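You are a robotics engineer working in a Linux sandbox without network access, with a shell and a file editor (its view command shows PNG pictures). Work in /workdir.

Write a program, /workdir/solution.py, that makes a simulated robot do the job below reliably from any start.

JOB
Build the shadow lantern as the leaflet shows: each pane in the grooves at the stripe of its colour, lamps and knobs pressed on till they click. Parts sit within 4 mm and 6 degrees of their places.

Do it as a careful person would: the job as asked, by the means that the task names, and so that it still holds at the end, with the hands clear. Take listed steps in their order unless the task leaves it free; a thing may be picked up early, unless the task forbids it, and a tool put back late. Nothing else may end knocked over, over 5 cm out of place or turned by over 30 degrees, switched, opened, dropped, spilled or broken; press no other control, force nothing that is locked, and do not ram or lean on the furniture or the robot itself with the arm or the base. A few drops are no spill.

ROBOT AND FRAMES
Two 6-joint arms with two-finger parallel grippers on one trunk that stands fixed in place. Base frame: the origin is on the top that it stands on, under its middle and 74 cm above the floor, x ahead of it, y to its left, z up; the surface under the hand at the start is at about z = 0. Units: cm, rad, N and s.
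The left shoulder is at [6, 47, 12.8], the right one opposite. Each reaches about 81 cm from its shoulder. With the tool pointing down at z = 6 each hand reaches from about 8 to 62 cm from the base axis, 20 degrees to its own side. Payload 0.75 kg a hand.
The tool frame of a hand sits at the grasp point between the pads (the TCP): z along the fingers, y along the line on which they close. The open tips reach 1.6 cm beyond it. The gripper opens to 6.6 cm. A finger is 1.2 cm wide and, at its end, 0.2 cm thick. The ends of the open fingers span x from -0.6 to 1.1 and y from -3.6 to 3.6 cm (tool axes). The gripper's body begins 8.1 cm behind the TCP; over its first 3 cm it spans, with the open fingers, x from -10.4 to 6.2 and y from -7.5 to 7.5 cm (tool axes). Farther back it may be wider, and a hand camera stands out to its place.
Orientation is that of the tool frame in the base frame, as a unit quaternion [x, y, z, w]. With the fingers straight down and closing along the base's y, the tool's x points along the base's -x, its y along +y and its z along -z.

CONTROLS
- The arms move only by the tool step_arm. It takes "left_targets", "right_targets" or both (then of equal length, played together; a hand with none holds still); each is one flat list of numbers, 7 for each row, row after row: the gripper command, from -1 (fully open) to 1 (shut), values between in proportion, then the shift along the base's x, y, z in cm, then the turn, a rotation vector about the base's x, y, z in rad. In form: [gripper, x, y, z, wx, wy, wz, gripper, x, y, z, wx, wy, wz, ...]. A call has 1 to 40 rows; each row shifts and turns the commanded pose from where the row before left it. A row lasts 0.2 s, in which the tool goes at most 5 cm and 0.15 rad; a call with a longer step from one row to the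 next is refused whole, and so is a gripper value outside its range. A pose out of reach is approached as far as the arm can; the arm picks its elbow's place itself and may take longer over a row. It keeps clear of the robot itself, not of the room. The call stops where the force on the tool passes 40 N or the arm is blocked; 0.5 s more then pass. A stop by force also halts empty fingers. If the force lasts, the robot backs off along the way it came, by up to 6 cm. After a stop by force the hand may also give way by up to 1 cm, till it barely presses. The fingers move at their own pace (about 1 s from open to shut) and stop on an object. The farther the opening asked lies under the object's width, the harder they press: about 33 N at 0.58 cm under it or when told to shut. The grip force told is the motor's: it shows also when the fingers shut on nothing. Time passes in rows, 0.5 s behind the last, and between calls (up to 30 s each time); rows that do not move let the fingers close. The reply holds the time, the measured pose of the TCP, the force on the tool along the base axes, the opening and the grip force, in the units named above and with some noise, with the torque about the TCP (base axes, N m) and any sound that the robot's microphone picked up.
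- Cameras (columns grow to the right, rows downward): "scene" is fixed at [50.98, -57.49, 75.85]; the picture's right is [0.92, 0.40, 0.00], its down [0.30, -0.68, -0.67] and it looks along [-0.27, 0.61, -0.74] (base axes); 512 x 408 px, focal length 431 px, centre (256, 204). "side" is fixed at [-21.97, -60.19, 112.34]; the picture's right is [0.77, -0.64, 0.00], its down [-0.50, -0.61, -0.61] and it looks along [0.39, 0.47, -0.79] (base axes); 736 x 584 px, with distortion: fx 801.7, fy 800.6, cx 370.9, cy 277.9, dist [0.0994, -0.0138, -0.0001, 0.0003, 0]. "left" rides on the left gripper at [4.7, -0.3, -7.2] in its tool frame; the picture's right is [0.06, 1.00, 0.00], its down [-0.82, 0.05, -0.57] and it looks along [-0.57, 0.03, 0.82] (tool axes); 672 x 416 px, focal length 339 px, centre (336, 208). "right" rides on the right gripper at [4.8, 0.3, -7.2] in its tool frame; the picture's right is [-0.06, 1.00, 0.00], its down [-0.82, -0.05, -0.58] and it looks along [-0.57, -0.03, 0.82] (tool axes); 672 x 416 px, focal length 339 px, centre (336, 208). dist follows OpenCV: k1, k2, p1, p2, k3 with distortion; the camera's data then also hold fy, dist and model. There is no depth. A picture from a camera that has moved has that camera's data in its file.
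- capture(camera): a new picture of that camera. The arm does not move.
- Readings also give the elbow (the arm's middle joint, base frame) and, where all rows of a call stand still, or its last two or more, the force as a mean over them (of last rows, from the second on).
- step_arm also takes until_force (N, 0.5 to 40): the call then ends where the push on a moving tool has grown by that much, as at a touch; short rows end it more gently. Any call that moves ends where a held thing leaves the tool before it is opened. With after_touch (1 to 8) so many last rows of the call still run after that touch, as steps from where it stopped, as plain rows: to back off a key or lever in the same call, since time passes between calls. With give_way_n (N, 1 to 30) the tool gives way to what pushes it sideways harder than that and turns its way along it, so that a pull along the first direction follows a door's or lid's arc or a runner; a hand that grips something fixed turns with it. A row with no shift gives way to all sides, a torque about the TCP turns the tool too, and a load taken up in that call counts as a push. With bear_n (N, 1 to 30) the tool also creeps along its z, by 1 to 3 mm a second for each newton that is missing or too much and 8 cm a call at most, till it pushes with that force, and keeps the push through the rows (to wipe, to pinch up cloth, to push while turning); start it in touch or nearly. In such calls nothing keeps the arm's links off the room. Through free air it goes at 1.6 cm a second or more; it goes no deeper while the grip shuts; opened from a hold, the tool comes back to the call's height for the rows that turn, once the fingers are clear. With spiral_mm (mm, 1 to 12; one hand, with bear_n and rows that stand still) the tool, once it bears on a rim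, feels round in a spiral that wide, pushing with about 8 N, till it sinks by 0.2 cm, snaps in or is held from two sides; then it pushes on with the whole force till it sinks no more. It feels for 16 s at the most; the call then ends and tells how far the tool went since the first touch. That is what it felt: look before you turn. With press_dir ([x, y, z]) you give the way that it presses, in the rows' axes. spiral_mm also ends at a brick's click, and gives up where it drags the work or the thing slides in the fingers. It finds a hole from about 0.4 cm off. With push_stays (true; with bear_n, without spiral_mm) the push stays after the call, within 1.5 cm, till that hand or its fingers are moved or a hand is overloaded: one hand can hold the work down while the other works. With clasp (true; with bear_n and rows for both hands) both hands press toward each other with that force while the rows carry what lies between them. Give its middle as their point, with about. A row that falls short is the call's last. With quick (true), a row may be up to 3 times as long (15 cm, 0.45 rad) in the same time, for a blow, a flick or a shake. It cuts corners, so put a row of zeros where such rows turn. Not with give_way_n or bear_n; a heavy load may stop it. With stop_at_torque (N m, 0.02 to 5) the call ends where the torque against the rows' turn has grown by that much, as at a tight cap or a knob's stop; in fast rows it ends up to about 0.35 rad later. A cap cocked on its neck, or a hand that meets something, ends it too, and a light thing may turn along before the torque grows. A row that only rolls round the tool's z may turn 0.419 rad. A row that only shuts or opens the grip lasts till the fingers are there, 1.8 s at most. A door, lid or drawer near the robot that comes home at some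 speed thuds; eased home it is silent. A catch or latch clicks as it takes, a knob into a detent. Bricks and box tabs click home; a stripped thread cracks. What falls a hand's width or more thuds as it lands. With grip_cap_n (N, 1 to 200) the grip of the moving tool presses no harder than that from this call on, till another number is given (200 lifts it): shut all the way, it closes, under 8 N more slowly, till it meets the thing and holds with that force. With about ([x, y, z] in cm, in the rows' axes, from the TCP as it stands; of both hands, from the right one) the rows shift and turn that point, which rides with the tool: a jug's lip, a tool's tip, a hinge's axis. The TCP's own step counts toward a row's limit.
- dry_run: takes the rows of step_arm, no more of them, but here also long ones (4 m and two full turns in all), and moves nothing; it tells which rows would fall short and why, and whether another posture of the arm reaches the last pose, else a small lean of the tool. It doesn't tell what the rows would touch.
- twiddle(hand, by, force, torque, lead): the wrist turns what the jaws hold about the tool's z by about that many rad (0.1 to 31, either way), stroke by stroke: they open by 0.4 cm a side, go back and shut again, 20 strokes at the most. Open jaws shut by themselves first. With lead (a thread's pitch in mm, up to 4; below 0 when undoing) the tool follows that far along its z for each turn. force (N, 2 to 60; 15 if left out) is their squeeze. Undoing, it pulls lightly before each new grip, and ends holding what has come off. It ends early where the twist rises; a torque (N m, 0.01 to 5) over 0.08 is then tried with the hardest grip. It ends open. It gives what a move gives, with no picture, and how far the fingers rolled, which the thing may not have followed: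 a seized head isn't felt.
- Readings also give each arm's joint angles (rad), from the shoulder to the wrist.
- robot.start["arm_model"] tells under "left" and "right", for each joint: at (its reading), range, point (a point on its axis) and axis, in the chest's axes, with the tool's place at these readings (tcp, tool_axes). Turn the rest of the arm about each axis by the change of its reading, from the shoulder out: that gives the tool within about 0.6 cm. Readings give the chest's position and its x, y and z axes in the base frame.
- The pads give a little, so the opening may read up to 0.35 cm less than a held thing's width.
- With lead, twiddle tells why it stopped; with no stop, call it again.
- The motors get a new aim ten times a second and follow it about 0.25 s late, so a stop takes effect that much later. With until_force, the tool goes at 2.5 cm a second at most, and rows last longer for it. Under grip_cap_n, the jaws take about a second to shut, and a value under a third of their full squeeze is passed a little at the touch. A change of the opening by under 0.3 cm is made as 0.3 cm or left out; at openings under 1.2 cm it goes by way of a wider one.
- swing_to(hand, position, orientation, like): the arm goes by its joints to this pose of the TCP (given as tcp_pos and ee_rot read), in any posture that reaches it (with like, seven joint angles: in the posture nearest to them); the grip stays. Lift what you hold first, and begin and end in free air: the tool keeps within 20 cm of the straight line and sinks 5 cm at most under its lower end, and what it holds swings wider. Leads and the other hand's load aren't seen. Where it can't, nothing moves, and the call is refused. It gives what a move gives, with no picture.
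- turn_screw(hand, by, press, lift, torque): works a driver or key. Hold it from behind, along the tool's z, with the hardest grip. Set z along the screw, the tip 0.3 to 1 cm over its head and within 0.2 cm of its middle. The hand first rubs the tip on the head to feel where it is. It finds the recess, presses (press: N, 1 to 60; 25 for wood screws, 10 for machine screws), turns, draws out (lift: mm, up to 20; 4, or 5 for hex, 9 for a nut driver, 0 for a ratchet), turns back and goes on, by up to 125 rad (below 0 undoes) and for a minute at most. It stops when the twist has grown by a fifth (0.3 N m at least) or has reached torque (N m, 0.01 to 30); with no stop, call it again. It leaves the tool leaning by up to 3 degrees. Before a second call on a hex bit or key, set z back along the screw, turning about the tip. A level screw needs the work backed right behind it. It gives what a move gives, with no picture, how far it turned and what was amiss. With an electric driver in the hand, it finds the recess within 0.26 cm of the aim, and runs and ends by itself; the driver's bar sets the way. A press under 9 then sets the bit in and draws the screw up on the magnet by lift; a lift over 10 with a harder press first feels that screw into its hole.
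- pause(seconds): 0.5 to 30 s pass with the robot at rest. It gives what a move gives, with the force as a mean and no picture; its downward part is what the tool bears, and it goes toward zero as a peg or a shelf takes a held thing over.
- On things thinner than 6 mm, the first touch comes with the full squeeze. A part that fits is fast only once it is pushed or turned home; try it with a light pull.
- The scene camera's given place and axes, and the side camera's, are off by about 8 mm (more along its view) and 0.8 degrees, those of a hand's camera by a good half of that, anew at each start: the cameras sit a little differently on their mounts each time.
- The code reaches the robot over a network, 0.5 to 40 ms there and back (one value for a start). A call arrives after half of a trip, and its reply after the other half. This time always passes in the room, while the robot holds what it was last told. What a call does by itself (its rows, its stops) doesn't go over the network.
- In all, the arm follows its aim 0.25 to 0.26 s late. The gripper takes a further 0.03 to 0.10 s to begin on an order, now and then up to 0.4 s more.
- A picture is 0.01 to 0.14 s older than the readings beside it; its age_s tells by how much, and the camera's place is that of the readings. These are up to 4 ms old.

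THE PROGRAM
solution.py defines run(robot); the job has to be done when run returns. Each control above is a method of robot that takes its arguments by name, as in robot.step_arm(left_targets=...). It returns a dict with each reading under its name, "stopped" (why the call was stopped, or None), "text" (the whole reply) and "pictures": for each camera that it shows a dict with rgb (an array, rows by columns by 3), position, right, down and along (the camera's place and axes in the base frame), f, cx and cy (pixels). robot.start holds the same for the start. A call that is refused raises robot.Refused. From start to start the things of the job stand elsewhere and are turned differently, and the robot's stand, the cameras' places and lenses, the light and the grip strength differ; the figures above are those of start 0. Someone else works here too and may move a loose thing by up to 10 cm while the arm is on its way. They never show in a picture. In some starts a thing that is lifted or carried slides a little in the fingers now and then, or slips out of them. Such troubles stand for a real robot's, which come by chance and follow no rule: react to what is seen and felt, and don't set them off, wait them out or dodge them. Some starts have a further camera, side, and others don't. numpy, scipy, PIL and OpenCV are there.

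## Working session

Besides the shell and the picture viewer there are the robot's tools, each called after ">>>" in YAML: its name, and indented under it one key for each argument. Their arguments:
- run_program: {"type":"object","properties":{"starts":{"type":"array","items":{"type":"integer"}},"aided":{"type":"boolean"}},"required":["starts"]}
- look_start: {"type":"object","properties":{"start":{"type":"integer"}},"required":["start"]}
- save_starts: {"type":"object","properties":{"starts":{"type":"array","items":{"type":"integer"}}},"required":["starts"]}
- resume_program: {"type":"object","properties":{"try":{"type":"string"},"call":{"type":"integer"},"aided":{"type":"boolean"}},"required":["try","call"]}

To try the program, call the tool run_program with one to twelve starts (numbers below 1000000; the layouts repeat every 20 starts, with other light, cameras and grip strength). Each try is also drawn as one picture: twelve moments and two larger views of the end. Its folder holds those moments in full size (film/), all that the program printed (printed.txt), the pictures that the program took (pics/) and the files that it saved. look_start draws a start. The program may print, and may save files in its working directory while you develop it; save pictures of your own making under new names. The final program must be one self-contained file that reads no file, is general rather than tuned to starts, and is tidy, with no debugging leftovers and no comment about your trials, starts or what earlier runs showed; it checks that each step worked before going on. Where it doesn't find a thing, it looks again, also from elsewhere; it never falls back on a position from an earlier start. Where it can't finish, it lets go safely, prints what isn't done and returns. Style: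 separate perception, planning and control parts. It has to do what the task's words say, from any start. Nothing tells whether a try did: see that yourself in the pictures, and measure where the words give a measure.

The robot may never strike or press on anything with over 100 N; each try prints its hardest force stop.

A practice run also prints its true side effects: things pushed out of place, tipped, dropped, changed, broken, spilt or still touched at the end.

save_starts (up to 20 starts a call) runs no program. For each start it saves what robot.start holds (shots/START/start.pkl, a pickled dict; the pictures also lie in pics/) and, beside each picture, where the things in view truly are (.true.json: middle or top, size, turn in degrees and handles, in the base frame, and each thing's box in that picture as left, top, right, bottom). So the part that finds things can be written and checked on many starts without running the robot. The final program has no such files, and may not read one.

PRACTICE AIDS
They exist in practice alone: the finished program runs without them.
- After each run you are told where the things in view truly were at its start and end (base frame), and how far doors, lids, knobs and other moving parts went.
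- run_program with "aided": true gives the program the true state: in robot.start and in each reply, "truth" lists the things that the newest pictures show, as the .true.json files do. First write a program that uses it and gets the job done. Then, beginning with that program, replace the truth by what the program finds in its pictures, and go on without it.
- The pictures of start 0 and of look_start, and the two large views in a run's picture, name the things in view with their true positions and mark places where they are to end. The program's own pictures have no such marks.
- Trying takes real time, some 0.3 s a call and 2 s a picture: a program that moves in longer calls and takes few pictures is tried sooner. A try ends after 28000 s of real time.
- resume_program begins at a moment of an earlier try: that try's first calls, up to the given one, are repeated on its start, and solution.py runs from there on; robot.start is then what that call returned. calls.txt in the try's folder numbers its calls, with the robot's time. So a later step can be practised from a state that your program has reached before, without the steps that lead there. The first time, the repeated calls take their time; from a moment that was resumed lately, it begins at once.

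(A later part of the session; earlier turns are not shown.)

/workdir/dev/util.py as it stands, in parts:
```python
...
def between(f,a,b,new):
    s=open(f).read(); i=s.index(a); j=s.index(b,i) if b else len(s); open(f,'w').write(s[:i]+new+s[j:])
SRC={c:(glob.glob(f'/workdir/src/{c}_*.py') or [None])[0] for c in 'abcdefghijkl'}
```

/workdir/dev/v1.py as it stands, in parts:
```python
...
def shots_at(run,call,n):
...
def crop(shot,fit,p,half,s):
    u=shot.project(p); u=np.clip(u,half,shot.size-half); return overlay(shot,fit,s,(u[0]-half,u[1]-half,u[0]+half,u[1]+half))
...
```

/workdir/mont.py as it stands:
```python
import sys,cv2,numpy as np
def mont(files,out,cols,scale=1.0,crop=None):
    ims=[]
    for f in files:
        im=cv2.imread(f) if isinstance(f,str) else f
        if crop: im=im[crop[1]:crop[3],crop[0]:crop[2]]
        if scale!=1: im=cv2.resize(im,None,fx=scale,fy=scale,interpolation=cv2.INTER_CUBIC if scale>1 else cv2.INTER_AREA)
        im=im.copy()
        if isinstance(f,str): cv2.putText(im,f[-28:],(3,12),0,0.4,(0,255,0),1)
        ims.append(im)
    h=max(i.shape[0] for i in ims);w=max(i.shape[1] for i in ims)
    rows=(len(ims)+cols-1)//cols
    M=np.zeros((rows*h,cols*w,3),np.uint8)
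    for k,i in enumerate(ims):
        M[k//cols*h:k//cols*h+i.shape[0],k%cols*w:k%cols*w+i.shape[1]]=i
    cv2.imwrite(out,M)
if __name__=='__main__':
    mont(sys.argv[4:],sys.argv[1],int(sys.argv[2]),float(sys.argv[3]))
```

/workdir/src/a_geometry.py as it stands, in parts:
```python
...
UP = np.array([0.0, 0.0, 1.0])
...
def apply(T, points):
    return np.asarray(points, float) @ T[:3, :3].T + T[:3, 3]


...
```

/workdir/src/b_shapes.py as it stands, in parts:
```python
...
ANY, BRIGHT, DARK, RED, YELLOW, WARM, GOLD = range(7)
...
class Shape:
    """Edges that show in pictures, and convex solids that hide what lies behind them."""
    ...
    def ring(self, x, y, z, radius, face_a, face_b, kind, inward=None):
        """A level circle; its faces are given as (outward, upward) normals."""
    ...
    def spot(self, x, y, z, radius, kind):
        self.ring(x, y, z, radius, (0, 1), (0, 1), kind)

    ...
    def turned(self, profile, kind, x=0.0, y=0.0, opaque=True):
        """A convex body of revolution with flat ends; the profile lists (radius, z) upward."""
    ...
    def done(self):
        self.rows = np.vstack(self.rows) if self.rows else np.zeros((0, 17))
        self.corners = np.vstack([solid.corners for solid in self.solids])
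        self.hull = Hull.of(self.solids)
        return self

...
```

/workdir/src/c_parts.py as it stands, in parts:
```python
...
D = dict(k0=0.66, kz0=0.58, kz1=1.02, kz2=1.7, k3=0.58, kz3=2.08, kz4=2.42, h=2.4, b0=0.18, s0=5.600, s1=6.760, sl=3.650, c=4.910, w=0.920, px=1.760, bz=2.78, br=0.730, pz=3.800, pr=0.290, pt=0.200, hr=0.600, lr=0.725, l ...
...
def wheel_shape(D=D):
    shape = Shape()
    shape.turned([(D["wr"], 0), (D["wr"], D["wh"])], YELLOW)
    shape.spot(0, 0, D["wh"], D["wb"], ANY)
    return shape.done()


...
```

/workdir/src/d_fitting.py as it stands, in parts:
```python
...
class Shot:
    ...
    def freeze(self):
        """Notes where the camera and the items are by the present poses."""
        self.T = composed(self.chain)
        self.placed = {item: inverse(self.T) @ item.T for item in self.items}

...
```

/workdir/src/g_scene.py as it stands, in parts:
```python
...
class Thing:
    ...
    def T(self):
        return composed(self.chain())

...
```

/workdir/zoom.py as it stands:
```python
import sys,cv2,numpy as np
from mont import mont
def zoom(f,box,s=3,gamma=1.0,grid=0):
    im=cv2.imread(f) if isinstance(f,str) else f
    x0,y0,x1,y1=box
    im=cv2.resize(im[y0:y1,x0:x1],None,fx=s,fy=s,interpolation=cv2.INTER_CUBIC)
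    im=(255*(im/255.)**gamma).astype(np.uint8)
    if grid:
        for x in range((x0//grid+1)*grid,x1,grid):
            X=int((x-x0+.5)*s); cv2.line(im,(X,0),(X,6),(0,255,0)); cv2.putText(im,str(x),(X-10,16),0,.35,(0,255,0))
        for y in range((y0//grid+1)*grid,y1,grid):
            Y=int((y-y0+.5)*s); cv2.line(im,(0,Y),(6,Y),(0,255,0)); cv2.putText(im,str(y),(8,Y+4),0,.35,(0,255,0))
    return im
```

```bash
cd /workdir; cat src/l_job.py dev/harness.py dev/x_exp.py dev/build.py dev/util.py dev/ev.py dev/evs.py dev/evv.sh dev/sum.py dev/part.sh dev/tt.py dev/v4.py dev/m4.py
```

```text
# ======================================================================================
# The job: the leaflet's steps, and what to do after a setback
# ======================================================================================

ATTEMPTS = 6


def persist(step, recover, failure):
    """Tries a step, and again after a recovery whenever there is a setback."""
    for attempt in range(ATTEMPTS):
        try:
            if attempt:
                recover()
            return step()
        except Setback as setback:
            print(f"Setback: {setback}.")
            print("!!", setback, "call", CALLS())  # DBG
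    raise Setback(failure)


class Builder(Fitter):
    """Works through the leaflet."""

    def __init__(self, robot):
        super().__init__(robot)
        self.plan, self.seated = None, []

    def agenda(self):
        """The seats in the leaflet's order; within a step, the far ones first."""
        base = self.scene.base.T
        return [task for step in LEAFLET for task in
                sorted(step, key=lambda task: -np.linalg.norm((base @ task[1])[:3, 3] - SHOULDERS[task[0].hand]))]

    def unseated(self, kind):
        return [thing for thing in self.scene.things if thing.kind is kind and thing not in self.seated]

    def fetch(self, kind, seat):
        """Takes up a part for a seat; one that sits amiss on the base goes before those in store."""
        self.plan, parts = None, self.unseated(kind)
        if not parts:
            raise Setback(f"no {kind.name} has been found")
        self.plan = plan_move(self.scene, [part for part in parts if part.mounted] or parts, seat)
        print(kind.name, self.plan.arm.hand, "tilt %.0f cost %.1f" % (np.degrees(np.arccos(-self.plan.pinch[2, 2])), self.plan.cost), seat[:3, 3])  # DBG
        self.make_room(self.plan)
        self.take(self.plan)

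    def install(self, kind, seat):
        if not (self.plan and (self.plan.part.held or self.plan.fulfilled)):
            self.fetch(kind, seat)
        if self.plan.part.held:
            self.seat(self.plan)
        self.confirm(self.plan)
        self.seated.append(self.plan.part)
        self.plan = None

    def note_fall(self, plan):
        """Enters a part that has left the fingers where it most likely came down."""
        scene, part = self.scene, plan.part
        place, doubt = part.middle * (1, 1, 0), spread(0.25, 0.15, 1.5, 3)
        if np.linalg.norm((part.T - plan.origin)[:2, 3]) < 2:
            scene.put(part, plan.origin, doubt)
        elif np.linalg.norm((part.T - mouth(scene, plan))[:2, 3]) < 2:
            scene.put(part, plan.seat, doubt * (0.5, 0.5, 3, 1, 1, 1), scene.base)
        else:
            scene.put(part, upright(*place[:2], TRAY / 2, yaw_of(part.T)), doubt)

    def rise(self, plan):
        """Draws the working hand out of whatever it is at, with the part if it still holds that."""
        scene, arm, part = self.scene, plan.arm, plan.part
        self.drives[arm].relax()
        if part.held and not self.gripping(plan):
            self.note_fall(plan)
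        if part.held:
            rise = part.kind.clear - part.kind.entry + self.depth(plan) - 0.4
            near = np.linalg.norm((part.T - mouth(scene, plan))[:2, 3]) < 3
            rise = max(rise if near else plan.origin[2, 3] + plan.lift - part.T[2, 3], 0.5)
            self.drives[arm].line(shifted(arm.pose(), rise * UP), pace=0.7, free=False)
        elif Space(scene, arm).clearance(arm.q) < ROOM:
            self.drives[arm].fingers(max(arm.gap, part.kind.release))
            self.back_off(arm)

    def put_back(self, plan):
        """Sets the held part down where it was taken."""
        arm, drive, part = plan.arm, self.drives[plan.arm], plan.part
        places = [plan.origin @ inverse(grip) for grip in (part.on_parent, plan.grip)]
        tool = arm.pose(self.reach(arm, *places))
        self.go(arm, self.reach(arm, shifted(tool, (plan.lift + 1) * UP)))
        for rise in np.arange(plan.lift, -0.6, -0.3):
            drive.line(shifted(tool, rise * UP), pace=0.5, free=False, slack=False)
            if arm.pose()[2, 3] > tool[2, 3] + rise + 0.35:
                break
        self.let_go(plan)
        self.scene.put(part, plan.origin, spread(0.25, 0.1, 1, 3))
        self.back_off(arm)

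    def track_down(self, thing, arms):
        """Makes sure where a thing is, at its known place or elsewhere; says whether it was found."""
        found = self.inspect(arms[:1], thing) or self.seek(thing, arms)
        self.rest(arms[0])
        return found

    def regroup(self, kind):
        """After a setback: draws the arms back and makes sure of the base and of the part."""
        scene, plan = self.scene, self.plan
        if plan:
            self.rise(plan)
        free = [arm for arm in self.nearer_first(scene.base) if not scene.on(arm)]
        for arm in sorted(self.drives, key=lambda arm: plan is not None and arm is plan.arm):
            self.rest(arm)
        for arm in free:
            self.drives[arm].fingers(OPEN)
        if not self.track_down(scene.base, free):
            raise Setback("the base is nowhere to be seen")
        if plan and plan.part.held:
            scene.belief.loosen(plan.part.pose, SLIDE)
            self.look(plan, [plan.arm], [plan.part])
            if not (kind.steady and plan.askew):
                return
            self.put_back(plan)
        parts = [plan.part] if plan else self.unseated(kind)
        for thing in [part.parent for part in parts if part.parent and not part.mounted][:1] + parts:
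            if not self.track_down(thing, self.nearer_first(thing)):
                if thing.kind not in LOOSE or thing.mounted:
                    raise Setback(f"the {thing.kind.name} is nowhere to be seen")
                scene.forget(thing)
                self.plan = None
        for arm in filter(self.missing, self.drives):
            self.scan(arm)
            self.rest(arm)

    def release(self):
        if self.plan:
            self.rise(self.plan)
            if self.plan.part.held:
                self.put_back(self.plan)

    def stand_down(self):
        """Lets go of what is still held and takes the hands clear."""
        for step in [self.release] + [partial(self.rest, arm) for arm in [*self.drives] * 2]:
            try:
                step()
            except Setback as setback:
                print(f"Setback: {setback}.")

    def build(self):
        try:
            persist(self.survey, self.stand_down, "the kit could not be surveyed")
            for kind, seat in self.agenda():
                persist(partial(self.install, kind, seat), partial(self.regroup, kind), f"the {kind.name} could not be seated")
        except Setback as setback:
            left = [kind.name for step in LEAFLET for kind, _ in step]
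            for part in self.seated:
                left.remove(part.kind.name)
            print(f"Not finished: {setback}. Still to be seated: {', '.join(left)}.")
        else:
            print("The lantern is built.")
        self.stand_down()


def run(robot):
    Builder(robot).build()
# ---- development harness (appended to the program for practice runs only)
import pickle as _pk, time as _time, traceback as _tb, sys as _sys, io as _io, os as _os
np.set_printoptions(linewidth=200, suppress=True, precision=3)
class Logged:
    def __init__(s, robot):
        s.r=robot; s.start=robot.start; s.Refused=robot.Refused; s.log=[]; s.n=0; s.first=0; s.clock=0; s.truth={}; s.note(robot.start)
    def note(s,rep):
        for t in rep.get('truth') or []: pass
        if rep.get('truth'): s.truth=rep['truth']
    def __getattr__(s,name):
        f=getattr(s.r,name)
        def call(**kw):
            rep=f(**kw); s.n+=1; s.note(rep); s.last=rep; s.clock=rep.get('clock',s.clock)
            r=dict(rep); r['pictures']={c:{k:v for k,v in p.items() if k!='rgb'} for c,p in (rep.get('pictures') or {}).items()}
            s.log.append((s.n,name,kw,r)); return rep
        return call
    def save(s):
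        st=dict(s.start); st['pictures']={c:{k:v for k,v in p.items() if k!='rgb'} for c,p in (st.get('pictures') or {}).items()}
        _pk.dump((st,s.log),open('log.pkl','wb'))
def _consts():
    return {n:v for n,v in globals().items() if isinstance(v,(Kind,Stand,Shape,type)) and not n.startswith('_')}
def dump_state(obj,robot,name):
    ids={id(v):n for n,v in _consts().items() if not isinstance(v,type) or v.__module__==Kind.__module__}
    class P(_pk.Pickler):
        def persistent_id(s,o):
            return 'robot' if o is robot else ids.get(id(o))
    with open(name,'wb') as f: P(f).dump(obj)
def load_state(name,robot):
    class U(_pk.Unpickler):
        def persistent_load(s,n): return robot if n=='robot' else globals()[n]
    return U(open(name,'rb')).load()
_ROBOT=[]
def CALLS(): return _ROBOT[0].n if _ROBOT else 0
def extra(rep):
    import re
    return [l for l in rep['text'].split('\n') if not re.match(r'(left|right)(_| joints allow)|clock|chest|stops so far',l)]
def tr(robot,name,at=None):
    c=[t for t in robot.truth if name in t['name']]
    if at is not None: c=sorted(c,key=lambda t:np.linalg.norm(np.array(t['centre'])-at))[:1]
    return [(t['centre'],t['foot_top_z'],t['yaw'],t['tilt']) for t in c]
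def experiment(body):
    def run(robot):
        robot=Logged(robot); _ROBOT[:]=[robot]; t=_time.time(); so=_sys.stdout; _sys.stdout=open('out.txt','w',buffering=1)
        try: body(robot)
        except Exception: print(_tb.format_exc())
        _sys.stdout=so; print('time',_time.time()-t); robot.save()
    return run
def mark(job,plan,what):
    robot=job.scene.robot; part=plan.part; n=robot.n+robot.first
    print('  ==',what,'call',n,'clock',robot.clock,'true',tr(robot,part.kind.name.split()[-1],part.middle),'mine',part.middle,'base',[b[::2] for b in tr(robot,'base')],job.scene.base.T[:3,3],'drag',(1e3*job.drives[plan.arm].drag).round())
    dump_state((job,plan),robot,f's{n}.pkl')
def resumed(robot,run,call):
    robot.first=call; r=load_state(f'/workdir/runs/{run}/s{call}.pkl',robot); r[0].__class__=Builder; return r
def remaining(job):
    sc=job.scene
    return [(k,s) for k,s in job.agenda() if not any(t.kind is k and np.linalg.norm((t.on_parent-s)[:3,3])<1.5 for t in sc.on(sc.base))]
@experiment
def run(robot):
    print(_os.getcwd()); Builder(robot).build()
import sys,glob
s=''.join(open(f).read() for f in sorted(glob.glob('/workdir/src/*.py')))
for x in sys.argv[1:]: s+='\n\n'+open(f'/workdir/dev/{x}.py').read()
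open('/workdir/solution.py','w').write(s); compile(s,'solution.py','exec'); print(len(s.splitlines()),'lines')
import sys,glob,json,pickle,re,os
import numpy as np, cv2
np.set_printoptions(linewidth=200,suppress=True,precision=3)
sys.path[:0]=['/workdir/dev','/workdir']
from mont import mont
from zoom import zoom
def load_src(g,upto='z'):
    for f in sorted(glob.glob('/workdir/src/*.py')):
        if os.path.basename(f)[0]<=upto: exec(compile(open(f).read(),f,'exec'),g)
def picfile(f):
    j=json.load(open(f[:-4]+'.json')); j['rgb']=cv2.imread(f)[...,::-1]; return j
def camT(p):
    R=np.array([p['right'],p['down'],p['along']]).T; u,_,v=np.linalg.svd(R); T=np.eye(4); T[:3,:3]=u@v; T[:3,3]=p['position']; return T
def sub(f,a,b,n=1):
    s=open(f).read(); assert a in s,(f,a); open(f,'w').write(s.replace(a,b) if n==0 else s.replace(a,b,n))
def overlay(shot,fit,s=2,box=None,gamma=.7,hull=False):
    im=cv2.resize(shot.rgb[...,::-1].astype(np.uint8),None,fx=s,fy=s,interpolation=cv2.INTER_CUBIC); im=(255*(im/255.)**gamma).astype(np.uint8)
    for c in (fit.contours if hasattr(fit,'contours') else fit):
        if c.shot is not shot: continue
        T=shot.placed[c.item]; px=shot.pixels(c.points@T[:3,:3].T+T[:3,3])
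        for u,h in zip(px,c.hits()):
            cv2.circle(im,(int((u[0]+.5)*s*8-4),int((u[1]+.5)*s*8-4)),7,(0,255,0) if h>.3 else (255,0,255),-1,cv2.LINE_AA,3)
    if box is not None: im=im[max(0,int(box[1]*s)):int(box[3]*s),max(0,int(box[0]*s)):int(box[2]*s)]
    return im
class Replay:
    """serves a logged try: exact=True call by call, else the readings just before each next picture"""
    Refused=Exception
    def __init__(s,run,exact=False,first=0):
        s.dir=glob.glob(f'/workdir/runs/{run}')[0]; s.start,s.log=pickle.load(open(s.dir+'/log.pkl','rb')); s.k=first; s.exact=exact
        s.files=sorted(f for f in glob.glob(s.dir+'/pics/*.png') if not os.path.basename(f).startswith('000_'))
        caps=[i for i,e in enumerate(s.log) if e[1]=='capture']; s.file=dict(zip(caps,s.files[len(s.files)-len(caps):])); s.truth=s.start.get('truth')
    def nextcap(s):
        while s.log[s.k][1]!='capture': s.k+=1
    def step_arm(s,**kw):
        if s.exact: s.k+=1; return s.log[s.k-1][3]
        j=s.k
        while j<len(s.log) and s.log[j][1]!='capture': j+=1
        while s.log[j-1][1]=='capture': j-=1
        return s.log[j-1][3]
    def capture(s,camera):
        s.nextcap(); rep=s.log[s.k][3]; assert camera in rep['pictures'],('camera differs',s.k)
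        p=dict(rep['pictures'][camera]); p['rgb']=cv2.imread(s.file[s.k])[...,::-1]; s.k+=1; s.lastfile=s.file[s.k-1]
        return dict(rep,pictures={camera:p})
def load_all(g):
    load_src(g); exec(compile(open('/workdir/dev/harness.py').read(),'harness','exec'),g)
def plot(panels,out='v/a.png',cols=3,W=440,H=340):
    """panels: list of (title,[(x,y,line),...])"""
    ims=[]; C=[(0,0,220),(220,0,0),(0,150,0),(0,150,220),(200,0,200),(0,0,0),(150,150,0)]
    for title,series in panels:
        im=np.full((H,W,3),255,np.uint8); X=np.concatenate([np.ravel(s[0]) for s in series]); Y=np.concatenate([np.ravel(s[1]) for s in series])
        lo=np.array([X.min(),Y.min()],float); hi=np.array([X.max(),Y.max()],float); m=(hi-lo)*.04+1e-9; lo-=m; hi+=m
        f=lambda x,y:(int(40+(x-lo[0])/(hi[0]-lo[0])*(W-45)),int(H-20-(y-lo[1])/(hi[1]-lo[1])*(H-35)))
        for k in (0,1):
            st=10**np.floor(np.log10((hi[k]-lo[k])/2.5)); st*=1 if (hi[k]-lo[k])/st<10 else 2 if (hi[k]-lo[k])/st<18 else 5
            for v in np.arange(np.ceil(lo[k]/st),hi[k]/st)*st:
                a,b=(f(v,lo[1]),f(v,hi[1])) if k==0 else (f(lo[0],v),f(hi[0],v)); cv2.line(im,a,b,(225,225,225))
                cv2.putText(im,'%g'%round(v,6),(a[0]-10,H-5) if k==0 else (0,a[1]+4),0,.38,(0,0,0))
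        for s,c in zip(series,C*9):
            P=[f(x,y) for x,y in zip(np.ravel(s[0]),np.ravel(s[1]))]
            for p in P: cv2.circle(im,p,2,c,-1)
            if len(s)>2 and s[2]:
                for p,q in zip(P,P[1:]): cv2.line(im,p,q,c,1,cv2.LINE_AA)
        cv2.putText(im,title,(45,12),0,.45,(0,0,0)); ims.append(im)
    mont(ims,out,cols)
def fused(rep,h,g):
    T=g['read_pose'](rep,h); j=np.delete(rep[h+'_joint angles'],2)*((-1,1,1,-1,1,-1) if h=='left' else 1); F=g['forward'](h,j); J=g['jacobian'](h,j,F[:3,3])
    w=np.array([100]*3+[1000]*3); r=np.r_[T[:3,3]-F[:3,3],g['rotvec'](T[:3,:3]@F[:3,:3].T)]
    A=J*w[:,None]; return j+np.linalg.solve(A.T@A+np.eye(6)/.00055**2,A.T@(r*w))
def between(f,a,b,new):
    s=open(f).read(); i=s.index(a); j=s.index(b,i) if b else len(s); open(f,'w').write(s[:i]+new+s[j:])
SRC={c:(glob.glob(f'/workdir/src/{c}_*.py') or [None])[0] for c in 'abcdefghijkl'}
# ev.py TAG "python patch" kinds runs... : replays the looks of each part from the state before it; error against the truth
from util import *; load_all(globals())
import io,contextlib,time
tag,patch,kinds=sys.argv[1:4]; exec(patch,globals()); out=[]
class Still:
    def __getattr__(s,n): return lambda *a,**k: None
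for run in sys.argv[4:]:
    r=Replay(run); text=open(f'runs/{run}/out.txt').read(); marks=[(m.group(1),int(m.group(2)),m.start()) for m in re.finditer(r'== (over|done) call (\d+)',text)]
    for (w0,c0,p0),(w1,c1,p1) in zip(marks,marks[1:]):
        if (w0,w1)!=('done','over') or '!!' in text[p0:p1] or text[p0:p1].count(' spot ')!=2: continue
        j1,pl1=load_state(f'runs/{run}/s{c1}.pkl',r)
        if kinds!='all' and pl1.part.kind.name.split()[-1] not in kinds.split(','): continue
        job,_=load_state(f'runs/{run}/s{c0}.pkl',r); sc=job.scene; arm=sc.arms[pl1.arm.hand]; part=sc.things[j1.scene.things.index(pl1.part)]
        plan=Plan(arm,part,pl1.turn,pl1.pinch,pl1.seat,0,0); n=0; buf=io.StringIO(); kind=part.kind
        with contextlib.redirect_stdout(buf):
          for i in range(c0,c1):
            _,name,kw,rep=r.log[i]
            if name=='step_arm':
                for a in sc.arms.values(): a.read(rep)
                t=kw.get(arm.hand+'_targets',[])
                if len(t)==7 and t[0]==1: job.grasped(plan)
                continue
            r.k=i; cam=sc.arms[kw['camera']]
            if n==0: job.sight([arm],part)
            elif n==1: job.sight([cam],sc.base)
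            else:
                if n==2: sc.belief.loosen(part.pose,.5*kind.grip_doubt); sc.belief.loosen(sc.base.pose,spread(.05,0,0,.3))
                job.look(plan,[cam])
            n+=1
        T=r.log[c1-1][3]['truth']; near=lambda nm,p:min((t for t in T if nm in t['name']),key=lambda t:np.linalg.norm(np.array(t['centre'])-p),default=None)
        tp=near(kind.name.split()[-1],part.middle); hosts=hosts_of(sc,kind,plan.seat) or [sc.base]; th=[near(h.kind.name,h.middle) for h in hosts]
        if tp is None or any(t is None or np.linalg.norm(t['centre']-h.middle)>2 for t,h in zip(th,hosts)) or np.linalg.norm(tp['centre']-part.middle)>2: continue
        e=10*((part.middle-np.mean([h.middle for h in hosts],0))-(tp['centre']-np.mean([t['centre'] for t in th],0)))
        g=[float(b)-float(a) for a,b in re.findall(r'jump (\S+) (\S+)',buf.getvalue())]; sco=sum(float(a) for a,b in re.findall(r'jump (\S+) (\S+)',buf.getvalue()))
        out.append((run,c1,kind.name.split()[-1],e,misgiving(sc,plan),g,sco,job.off(plan),buf.getvalue()))
pickle.dump(out,open(f'/tmp/ev_{tag}.pkl','wb'))
import sys,pickle,glob,numpy as np
for tag in sys.argv[1:]:
    o=sum((pickle.load(open(f,'rb')) for f in glob.glob(f'/tmp/ev_{tag}_*.pkl')),[]); s=f'{tag:8s}'
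    for k in ('lamp','spindle','drum','wheel','post','pane','frame','knob',None):
        v=[x for x in o if k in (None,x[2])]
        if v: e=np.array([np.hypot(*x[3][:2]) for x in v]); s+=f' {(k or "all")[:4]}({len(v)}) {np.sqrt((e**2).mean()):.2f}/{e.max():.1f} j{sum(g>7 for x in v for g in x[5])}'
    print(s,'score %.0f'%sum(x[6] for x in o))
#!/bin/bash
# evv.sh TAG patch [kinds]
dev/p dev/ev.py $1_1 "$2" ${3:-all} 030_start402 030_start407 030_start413 & dev/p dev/ev.py $1_2 "$2" ${3:-all} 030_start418 030_start410 030_start414; wait; dev/p dev/evs.py $1
import sys,glob,re
for d in sorted(glob.glob(f'/workdir/runs/{sys.argv[1]}*')):
    try: L=open(d+'/out.txt').read().split('\n')
    except OSError: continue
    out=[]; cur=None
    for l in L:
        if ' cost ' in l: cur=[l.split()[0][:3],0,'']; out.append(cur)
        elif cur and l.startswith('   peck'): cur[1]+=1
        elif cur and l.startswith('    push'): cur[2]='/'+l.split()[1]
        elif l.startswith('!!'): out.append(['['+l[3:60].strip()+(' '+l.split()[-1] if len(l)>60 else '')+']','',''])
    last=[l for l in L if l.strip()][-1]
    print(d.split('/')[-1],' '.join(f'{a}{b}{c}' for a,b,c in out),'|',last[:90] if not last.startswith('  ==') else 'END')
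#!/bin/bash
# part.sh RUN k [count] [width]: the log of the k-th part
awk -v k=$2 -v n=${3:-1} '/ cost /{c++} c>=k && c<k+n' runs/$1/out.txt | sed -E 's/ +/ /g; s/\[ /[/g; s/ \]/]/g; s/( jump [0-9.-]+ [0-9.-]+)+//; s/\.0\]/]/g; s/\], \[/|/g' | cut -c1-${4:-200}
# tt.py RUN first last name [name...]: changes of the truth over calls
import sys,pickle,glob,numpy as np
st,log=pickle.load(open(glob.glob(f'/workdir/runs/{sys.argv[1]}')[0]+'/log.pkl','rb'))
a,b=int(sys.argv[2]),int(sys.argv[3]); seen=set(); first=True
for n,name,kw,r in log:
    if n>b: break
    out=[]
    for t in r.get('truth') or []:
        if any(x in t['name'] for x in sys.argv[4:]):
            k=(t['name'],tuple(t['centre']),t['yaw'],t['tilt'])
            if k not in seen: out.append(f"{t['name'].split()[0][:3]}{t['name'].split()[-1][:4]} {t['centre']} y{t['yaw']} t{t['tilt']}")
            seen.add(k)
    if out and n>=a: print(n,name[:4],'; '.join(out))
from v1 import *
# v4.py n half z RUN:CALL... : crops scaled to a half width in cm
ims=[]
for a in sys.argv[4:]:
    run,call=a.split(':'); job,plan,shots=shots_at(run,int(call),int(sys.argv[1])); sc=job.scene
    sc.stage(shots,job.subjects(plan)); fit=Fit(sc.belief,shots,(2,)); sc.belief.revert()
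    for s in shots:
        s.freeze(); p=apply(plan.part.T,float(sys.argv[3])*UP); half=min(200,s.focal*float(sys.argv[2])/np.linalg.norm(p-s.T[:3,3]))
        ims.append(cv2.resize(crop(s,fit,p,half,250/half),(500,500)))
mont(ims,'v/a.png',3)
from v1 import *
# m4.py KINDVAR shapefn par,par,.. run run ... : refit dimensions on all dumped states of that kind
kind=globals()[sys.argv[1]]; make=lambda Q: eval(sys.argv[2],globals(),dict(Q=Q)); names=sys.argv[3].split(','); samples=[]
import v1
for run in sys.argv[4:]:
    cur=None; looks=0
    for l in open(f'runs/{run}/out.txt'):
        if ' cost ' in l: cur=l.startswith(kind.name); looks=0
        looks+=' look ' in l
        m=re.search(r'== (over|done) call (\d+)',l)
        if m and cur:
            job,plan,shots=shots_at(run,int(m.group(2)),looks if m.group(1)=='over' else 2); sc=job.scene
            sc.belief.loosen(plan.part.pose,[.4,.4,.4,.03,.03,.03] if m.group(1)=='over' else [.2,.2,.2,.01,.01,.03]); samples.append([job,plan,shots,None])
def fits(Q,reaches):
    v1.D.update(Q); kind.shape=make(Q); out=[]
    for s in samples:
        job,plan,shots,tw=s; sc=job.scene; sc.stage(shots,[plan.part,sc.base]); out.append(Fit(sc.belief,shots,reaches,tw))
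    return out
def cost(F):
    return sum(f.strain+sum((c.quality*(1-np.exp(-c.misses()**2/1.5))+(1-c.quality)).mean()*N.setdefault((k,id(c.shot),id(c.item.owner)),len(c))*2 for c in f.contours) for k,f in enumerate(F))
N={}; Q=dict(D)
for s,f in zip(samples,fits(Q,(6,4,3,2))): s[3]=f.twists
best=cost(fits(Q,(3,2))); print(len(samples),'samples',best)
for step in (.08,.04,.02):
    for n in names:
        for sg in (1,-1):
            moved=False
            while True:
                R=dict(Q); R[n]+=sg*step; F=fits(R,(3,2)); c=cost(F)
                if c>=best: break
                best,Q,moved=c,R,True
                for s,f in zip(samples,F): s[3]=f.twists
            if moved: break
    print(step,round(best),{n:round(Q[n],3) for n in names},flush=True)
F=fits(Q,(3,2)); ims=[]
for (job,plan,shots,_),f in zip(samples,F):
    job.scene.belief.accept(f); print(np.round(f.share(plan.part),2),twist_between(rigid(None,PINCH) if isinstance(plan.part.parent,Arm) else plan.seat,plan.part.pose.T))
    for s in shots:
        s.freeze(); p=plan.part.middle; half=np.clip(s.focal*np.ptp(kind.shape.corners,axis=0).max()*.62/np.linalg.norm(p-s.T[:3,3]),25,200); ims.append(cv2.resize(crop(s,f,p,half,220/half),(440,440)))
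mont(ims[:6],'v/a.png',3)
```

```bash
cd /workdir; cat dev/v1.py dev/v3.py dev/p; dev/p dev/sum.py 032; for s in 517 511; do bash dev/part.sh 032_start$s 5 1 220 | head -60; echo; done
```

```text
from util import *; load_all(globals())
# v1.py RUN CALL [n] : overlay of the state dumped at CALL on the last n pictures before it
def shots_at(run,call,n):
    r=Replay(run); job,plan=load_state(f'runs/{run}/s{call}.pkl',r); sc=job.scene; first=int(re.search(r'call (\d+)',open(f'runs/{run}/out.txt').read()).group(1))
    off=0 if r.log[0][1]!='x' and len(r.log)>=call and os.path.exists(f'runs/{run}/pics/000_left.png') else None
    caps=[i for i in sorted(r.file) if i<call][-n:]; shots=[]
    for i in caps:
        j=i
        while r.log[j][1]=='capture': j-=1
        for a in sc.arms.values(): a.read(r.log[j][3])
        r.k=i; cam=r.log[i][2]['camera']; shots.append(sc.photograph(sc.arms[cam]))
    return job,plan,shots
def crop(shot,fit,p,half,s):
    u=shot.project(p); u=np.clip(u,half,shot.size-half); return overlay(shot,fit,s,(u[0]-half,u[1]-half,u[0]+half,u[1]+half))
if __name__=='__main__':
    job,plan,shots=shots_at(sys.argv[1],int(sys.argv[2]),int(sys.argv[3])); sc=job.scene
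    sc.stage(shots,job.subjects(plan)); fit=Fit(sc.belief,shots,(2,)); sc.belief.revert()
    for s in shots: s.freeze()
    half=int(sys.argv[4]) if len(sys.argv)>4 else 160
    mont([crop(s,fit,plan.part.middle,half,320/half) for s in shots],'v/a.png',2)
from v1 import *
# v3.py RUN CALL n [scale]: whole pictures with the dumped state's overlay
job,plan,shots=shots_at(sys.argv[1],int(sys.argv[2]),int(sys.argv[3])); sc=job.scene
sc.stage(shots,job.subjects(plan)); fit=Fit(sc.belief,shots,(2,)); sc.belief.revert()
for s in shots: s.freeze()
pick=[int(k) for k in sys.argv[5].split(',')] if len(sys.argv)>5 else range(len(shots))
mont([overlay(shots[k],fit,float(sys.argv[4])) for k in pick],'v/a.png',1)
#!/bin/bash
cd /workdir; export OMP_NUM_THREADS=1 OPENBLAS_NUM_THREADS=1 PYTHONPATH=$PYTHONPATH:/workdir/dev; exec python3 "$@"
032_start501 lam1/20 lam1/25 spi2 dru2 van1 pos4 pos1 pos1 pos1 red1 yel1 yel1 red1 top1 kno1/25 kno1/30 kno1/25 kno1/25 | The lantern is built.
032_start503 lam1/20 lam1/15 spi1 dru4 van1 pos2 pos1 pos9 pos1 red1 yel1 yel1 [the yellow pane does not sit right call 542] red1 top1 kno1/15 kno1/30 kno1/25 kno1/30 | The lantern is built.
032_start505 lam4/20 lam2/30 spi1 dru1 van1 pos2 pos1 pos1 pos1 yel1 red1 red1 yel1 top1 kno3/30 kno2/30 [the right arm was stopped (None) call 637] kno1/25 kno1/15 | The lantern is built.
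032_start508 lam2/30 lam1/25 spi1 dru1 van2 pos2 pos2 pos1 pos1 red1 yel1 yel1 red1 top1 kno1/25 kno1/20 kno1/25 kno1/35 | The lantern is built.
032_start510 lam3/20 lam1/25 spi1 dru1 van1 pos1 pos1 pos1 pos1 yel1 red1 red1 yel1 top1 kno1/25 kno1/15 kno1/25 kno1/30 | The lantern is built.
032_start511 lam5/15 lam1/30 spi1 dru1 van3 [the vane wheel is no longer seen in the fingers call 214] van1 pos1 pos1 pos1 pos1 yel1 red1 red1 yel1 top1 [the base is not where it was call 585] kno1/15 kno1/30 kno1/25 kno1/15 | The lantern is built.
032_start514 lam1/20 lam1/30 spi1 dru1 van1 pos1 pos1 pos1 pos1 yel1 red1 red1 yel1 top1 kno1/30 kno1/20 kno1/30 kno1/30 | The lantern is built.
032_start516 lam1/20 lam1/25 spi1 dru1 van1 pos1 pos1 pos2 pos2 red1 yel1 yel1 red1 top1 kno1/30 kno1/25 kno1/35 kno1/20 | The lantern is built.
032_start517 lam1/20 lam2/20 spi1 dru1 van1 [the vane wheel is not seen at its seat call 206] van0 [the vane wheel is not where it was call 229] van0 [the vane wheel is not where it was call 250] van0 [the vane wheel is not where it was call 271] van0 [the vane wheel is not where it was call 292] van0 [the vane wheel is not where it was call 313] | Not finished: the vane wheel could not be seated. Still to be seated: vane wheel, post, po
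032_start519 lam1/20 lam1/30 spi1 dru2 van2 pos1 pos1 pos5 pos1 yel1 red1 red1 yel1 top1 kno1/15 kno1/25 kno1/25 kno1/30 | The lantern is built.
vane wheel right tilt 0 cost 1.0 [0. 0. 12.08]
 jump 3/13 spot right vane wheel [[0.79, 108]] [14.023 -29.762 1.644]
 grasp error [-0.085 -0.032 -0.037 0. -0.001 -0.008] gap 5.46 error [-0.092 -0.041 -0.044 0.001 -0.001 -0.008]
 spot left base [[0.97, 266|1.0, 8|0.98, 122|0.0, 0|0.75, 8]] [16.987 0.761 1.942]
 jump! 18/13 look right [[0.95, 100|0.99, 158|0.0, 0]] doubt 0.117 grip [0.542 0.02 -0.019 0.005 0.043 0.] off [-2.4 -3.8 19. -46. -3.5 -7.9]
 look right [[0.94, 100|1.0, 159|0.0, 0]] doubt 0.087 grip [0.543 0.02 -0.021 0.006 0.044 -0.] off [-2.3 2.3 5.3 -6.1 0.4 -1.6]
 look left [[0.84, 55|0.99, 115|0.67, 6]] doubt 0.071 grip [0.545 0.02 -0.023 0.007 0.041 -0.] off [-1.7 1.1 6.1 -2.1 -0.9 -1.5]
 == over call 177 clock 415.8 true [([15.8, 0.7, 14.6|13.9, 15.2], -88.0, 2)] mine [16.837 0.864 14.558] base [([16.1, 0.5, 1.9], -83.0)] [17.001 0.806 -0.041] drag [3. 14. 9. 1. 5. 4.]
 peck 0 [0. 0.] hover [-0.4 -1.2 1.3] hover [-0.1 0.1 1.]
 sink 0.22 [-0.5 1.4 0. 7. -0.3 -1.4] F 2.6
 sink 0.37 [-0.5 1.5 -2.4 6.9 -0.5 6.6] F 1.4
 sink 0.54 [-0.5 1.1 -6.2 7.1 -0.7 1.1] F 3.5
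 sink 1.00 [-0.4 1.5 -8.9 10.2 -1. 0.9] F 4.1
 sink 1.42 [-0.3 2.6 -11.5 16. -2.2 0.6] F 6.9
 jump 1/18 jump -12/45 spot left right vane wheel [[0.96, 324|0.27, 10|0.94, 122|0.34, 176|0.0, 0|0.0, 0]] [17.06 0.892 12.48]
 confirm [0.34 176.] [0. 0. 0. 0. 0. 0.]
 jump -0/12 jump -1/34 spot right vane wheel [[0.99, 250|1.0, 4|0.82, 116|0.35, 75|0.0, 0|0.0, 0]] [17.016 0.949 12.481]
 jump 1/12 jump 2/32 jump 0/27 spot right vane wheel [[0.92, 217|0.0, 0|0.84, 119|0.39, 75|0.0, 0|0.0, 0]] [17.069 0.944 12.479]
 jump -0/10 jump 2/30 spot right vane wheel [[0.95, 192|0.0, 0|0.94, 123|0.34, 57|0.83, 6|0.0, 0]] [17.045 0.952 12.493]
 jump 5/10 jump 0/31 jump 1/27 jump 0/27 spot right vane wheel [[0.88, 221|0.41, 4|0.88, 108|0.29, 57|0.8, 5|0.0, 0]] [16.946 0.933 12.491]
 jump! 15/11 jump 1/36 spot left vane wheel [[1.0, 275|0.0, 0|0.87, 131|0.58, 73|0.0, 0|0.0, 0]] [16.74 0.387 13.214]
 jump! 23/12 jump -5/31 spot left vane wheel [[0.99, 208|0.0, 0|0.84, 118|0.73, 76|0.0, 0|0.0, 0]] [17.048 0.843 13.262]
 jump -3/11 jump -0/30 spot left vane wheel [[0.99, 199|0.0, 0|0.96, 107|0.51, 60|0.0, 0|1.0, 7]] [17.056 0.875 13.263]
 jump 5/11 jump -4/31 spot left vane wheel [[0.95, 225|0.0, 0|0.97, 117|0.48, 60|0.0, 0|0.0, 0]] [17.023 0.831 13.26]
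Setback: the vane wheel is not seen at its seat.
!! the vane wheel is not seen at its seat call 206
 jump 2/50 spot left base [[1.0, 442|0.0, 0|0.98, 175|0.44, 96|0.0, 0|1.0, 5]] [16.942 0.871 1.913]
 jump 9/11 jump 2/35 spot left vane wheel [[1.0, 261|0.0, 0|0.87, 126|0.62, 74|0.0, 0|0.0, 0]] [16.935 0.974 13.459]

vane wheel right tilt 0 cost 0.9 [0. 0. 12.08]
 spot right vane wheel [[0.89, 108]] [18.22 -28.526 1.617]
 grasp error [0.06 0.031 0.139 -0.003 0.004 -0.002] gap 5.51 error [0.03 0.003 0.109 -0.002 0.003 -0.002]
 spot left base [[0.96, 240|0.83, 6|0.98, 128|0.0, 0|0.71, 7]] [21.862 -0.455 1.984]
 jump 13/13 look right [[0.66, 102|0.96, 190|0.0, 0]] doubt 0.100 grip [-0.189 -0.017 -0.097 -0.003 -0.011 -0.] off [-0.3 0.8 17.8 -4.7 -3.3 1.7]
 jump! 16/13 look right [[0.89, 105|0.98, 181|0.0, 0]] doubt 0.082 grip [0.054 -0.002 -0.428 0.002 0.02 -0.] off [-1.5 1.4 10.6 -6.3 26.6 1.4]
 jump! 14/10 look left [[0.73, 61|0.76, 27|0.87, 8]] doubt 0.090 grip [0.455 -0.002 -0.448 0.003 0.014 -0.] off [-6. 0.8 10.2 -7.7 21.8 1.2]
 look left [[0.98, 47|0.98, 72|1.0, 9]] doubt 0.064 grip [0.37 -0.009 -0.377 0.004 0.012 -0.] off [-5.4 -1.2 11.2 -8.6 21.9 0.5]
 jump 6/11 look left [[0.58, 59|0.84, 26|1.0, 10]] doubt 0.055 grip [0.356 -0.009 -0.386 0.004 0.013 0.] off [-5. -0.8 12.5 -6.5 21.8 0.3]
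 == over call 203 clock 454.2 true [([21.9, -0.5, 15.2|14.7, 15.7], 171.0, 1)] mine [21.362 -0.422 15.239] base [([22.1, -0.6, 1.9], -98.0)] [21.792 -0.394 -0.002] drag [2. 14. 8. 1. 2. 3.]
 peck 0 [0. 0.] hover [-1. -0.8 1.3] hover [0.7 -0.4 -1.8]
 sink 0.22 [0.7 0.7 0.2 6.8 -5.1 -1.4] F 3.9
 peck 1 [-0. 0.] hover [-0.6 -0.6 -0.8]
 sink 0.22 [0.4 0.3 -0.8 3.7 -2.6 -1.7] F 7.2
 peck 2 [0.1 -0.6] hover [0. 0.5 1.2]
 sink 0.22 [0.3 -0.9 -2.1 1.7 -1.7 -2.1] F 2.4
 sink 0.51 [0.5 -0.4 -2.3 4.1 -2.4 -2.2] F 4.9
 jump! 41/16 regain [0.49 163.] [0. 0. 0. 0. 0.2 0.]
 look left right [[0.0, 0|0.99, 174|0.99, 8]] doubt 0.353 grip [0.361 -0.009 -0.391 0.004 0.013 -0.] off [0.9 -0.8 8.4 -2.8 -2.6 -1.8]
Setback: the vane wheel is no longer seen in the fingers.
!! the vane wheel is no longer seen in the fingers call 214
 spot left base [[0.99, 443|0.93, 14|0.98, 199|0.0, 0|1.0, 6]] [21.817 -0.429 1.983]
 jump 2/13 regain [0.74 111.] [0. 0. 0. 0. 0.4 0.]
 look right [[0.74, 111]] doubt 0.603 grip [-0.111 0.03 -0.46 0.038 0.41 -0.006] off [-77. -243.6 114. 29. -117. 1205.2]
 spot right vane wheel [[0.92, 71]] [18.357 -28.334 1.614]
```

```bash
cd /workdir; grep -h "== over" runs/032_start5*/out.txt | head -0; for s in 501 503 505 508 510 511 514 516 517 519; do awk -v s=$s '/ cost /{k=$1} /== over/&&k=="vane"{printf "032_start%s:%s ", s, $4}' runs/032_start$s/out.txt; done; echo; cat > dev/v5.py <<'EOF'
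from v1 import *
# v5.py n half z RUN:CALL... : raw crops, no overlay
ims=[]
for a in sys.argv[4:]:
    run,call=a.split(':'); job,plan,shots=shots_at(run,int(call),int(sys.argv[1])); sc=job.scene
    for s in shots:
        s.freeze(); p=apply(plan.part.T,float(sys.argv[3])*UP); half=min(200,s.focal*float(sys.argv[2])/np.linalg.norm(p-s.T[:3,3]))
        ims.append(cv2.resize(crop(s,[],p,half,330/half),(660,660)))
mont(ims,'v/a.png',2)
EOF
dev/p dev/v5.py 2 4 0.5 032_start517:177 032_start510:$(awk '/ cost /{k=$1} /== over/&&k=="vane"{print $4}' runs/032_start510/out.txt)
```

```text
032_start501:182 032_start503:207 032_start505:207 032_start508:187 032_start510:194 032_start511:203 032_start511:254 032_start514:180 032_start516:181 032_start517:177 032_start519:202 
```

View /workdir/v/a.png

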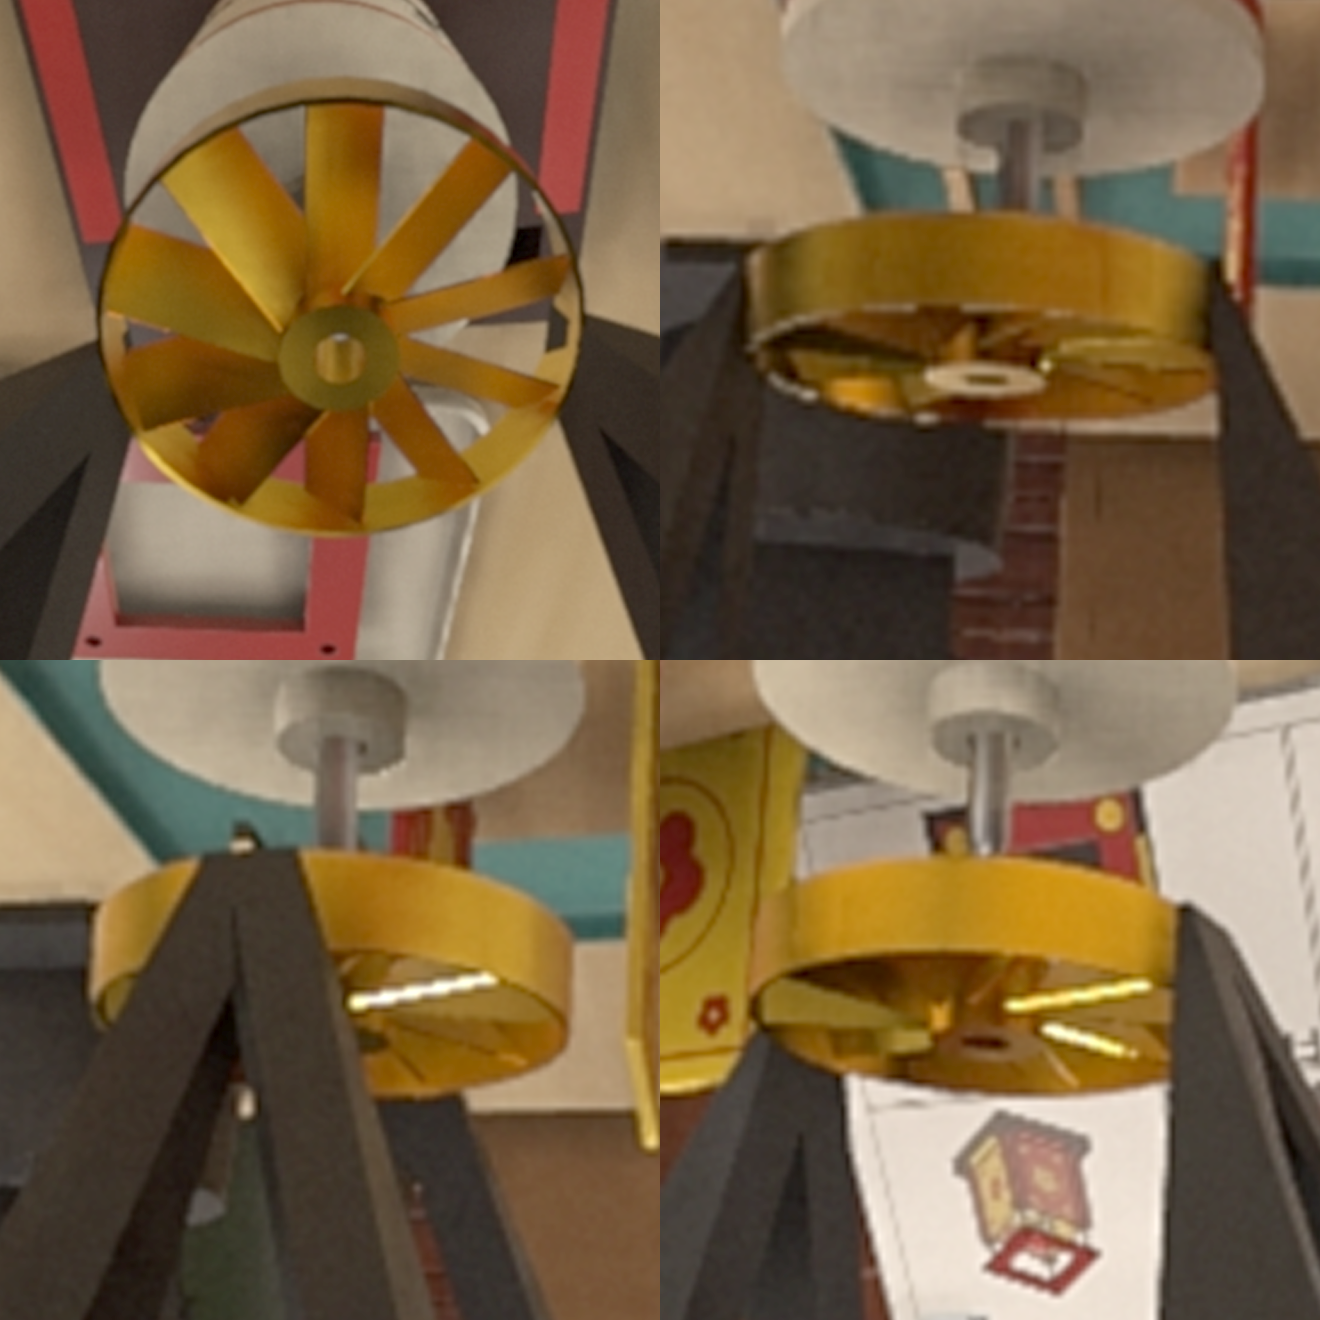

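```bash
cd /workdir; rm -rf src_old4; cp -r src src_old4; dev/p - <<'EOF'
from util import *
between(SRC['c'],'def wheel_shape','def drum_shape','''def wheel_shape(D=D):
    shape = Shape()
    shape.turned([(D["wr"], 0), (D["wr"], D["wh"])], YELLOW)
    shape.ring(0, 0, D["wh"], D["wr"], (1, 0), (0, -1), ANY, -UP)
    shape.spot(0, 0, D["whh"], D["wb"], ANY)
    shape.spot(0, 0, D["whh"], D["wo"], ANY)
    return shape.done()


''')
EOF
time dev/p dev/m4.py WHEEL "wheel_shape(Q)" wr,wh,wb,wo,whh 030_start402 030_start407 030_start413 030_start418 030_start410 032_start501 032_start503 032_start505 032_start508 032_start510 032_start514 032_start516 032_start519
```

```text
26 samples 6432.154545952141
0.08 6116 {'wr': 2.81, 'wh': 1.1, 'wb': 1.18, 'wo': 0.27, 'whh': 1.0}
0.04 5608 {'wr': 2.81, 'wh': 1.06, 'wb': 1.18, 'wo': 0.27, 'whh': 1.0}
0.02 5608 {'wr': 2.81, 'wh': 1.06, 'wb': 1.18, 'wo': 0.27, 'whh': 1.0}
[  0.87 333.  ] [-0.126  0.002 -0.059  0.003 -0.002 -0.064]
[  0.94 198.  ] [-0.027 -0.053 -0.097  0.002 -0.    -0.   ]
[  0.88 339.  ] [-0.121 -0.01   0.158  0.005 -0.008  0.   ]
[  0.91 210.  ] [-0.025  0.002 -0.06   0.    -0.001 -0.   ]
[  0.84 272.  ] [-0.151 -0.034  0.206 -0.02  -0.001  0.001]
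[  0.9 192. ] [ 0.052 -0.024 -0.093  0.007 -0.003 -0.001]
[  0.91 317.  ] [-0.125  0.002  0.174 -0.023  0.003  0.   ]
[  0.83 194.  ] [ 0.018  0.01  -0.09   0.005  0.    -0.   ]
[  0.74 298.  ] [-0.004 -0.005  0.231  0.008  0.013  0.   ]
[  0.89 186.  ] [-0.038 -0.027 -0.099 -0.007 -0.01  -0.   ]
[  0.94 268.  ] [-0.064  0.001  0.253 -0.021  0.008 -0.   ]
[  0.94 192.  ] [ 0.029 -0.03  -0.078  0.007 -0.004 -0.   ]
[  0.87 338.  ] [ 0.057  0.004  0.196  0.03   0.024 -0.006]
[  0.87 207.  ] [-0.    -0.    -0.098  0.001  0.006 -0.   ]
[  0.8 387. ] [ 0.06  -0.019  0.151 -0.029  0.03   0.   ]
[  0.92 191.  ] [-0.04  -0.041 -0.121 -0.006 -0.011 -0.   ]
[  0.89 266.  ] [ 0.021 -0.009  0.176  0.024  0.035 -0.002]
[  0.9 200. ] [ 0.008  0.015 -0.109  0.016 -0.015  0.   ]
[  0.88 325.  ] [ 0.034 -0.047  0.131 -0.02   0.011  0.   ]
[  0.87 209.  ] [ 0.01  -0.04  -0.074  0.003  0.005 -0.   ]
[  0.84 284.  ] [-0.091 -0.02   0.076 -0.035  0.025  0.   ]
[  0.92 204.  ] [-0.02  -0.081 -0.074  0.001  0.002 -0.   ]
[  0.8 311. ] [ 0.025 -0.034 -0.33  -0.047  0.025  0.   ]
[  0.78 191.  ] [ 0.014  0.018 -0.107 -0.002  0.001 -0.001]
[  0.94 265.  ] [ 0.268 -0.008  0.221 -0.035  0.041  0.003]
[  0.89 199.  ] [ 0.039  0.017 -0.072 -0.001 -0.001 -0.   ]
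real	1m31.525s
user	1m17.497s
sys	0m2.326s
```

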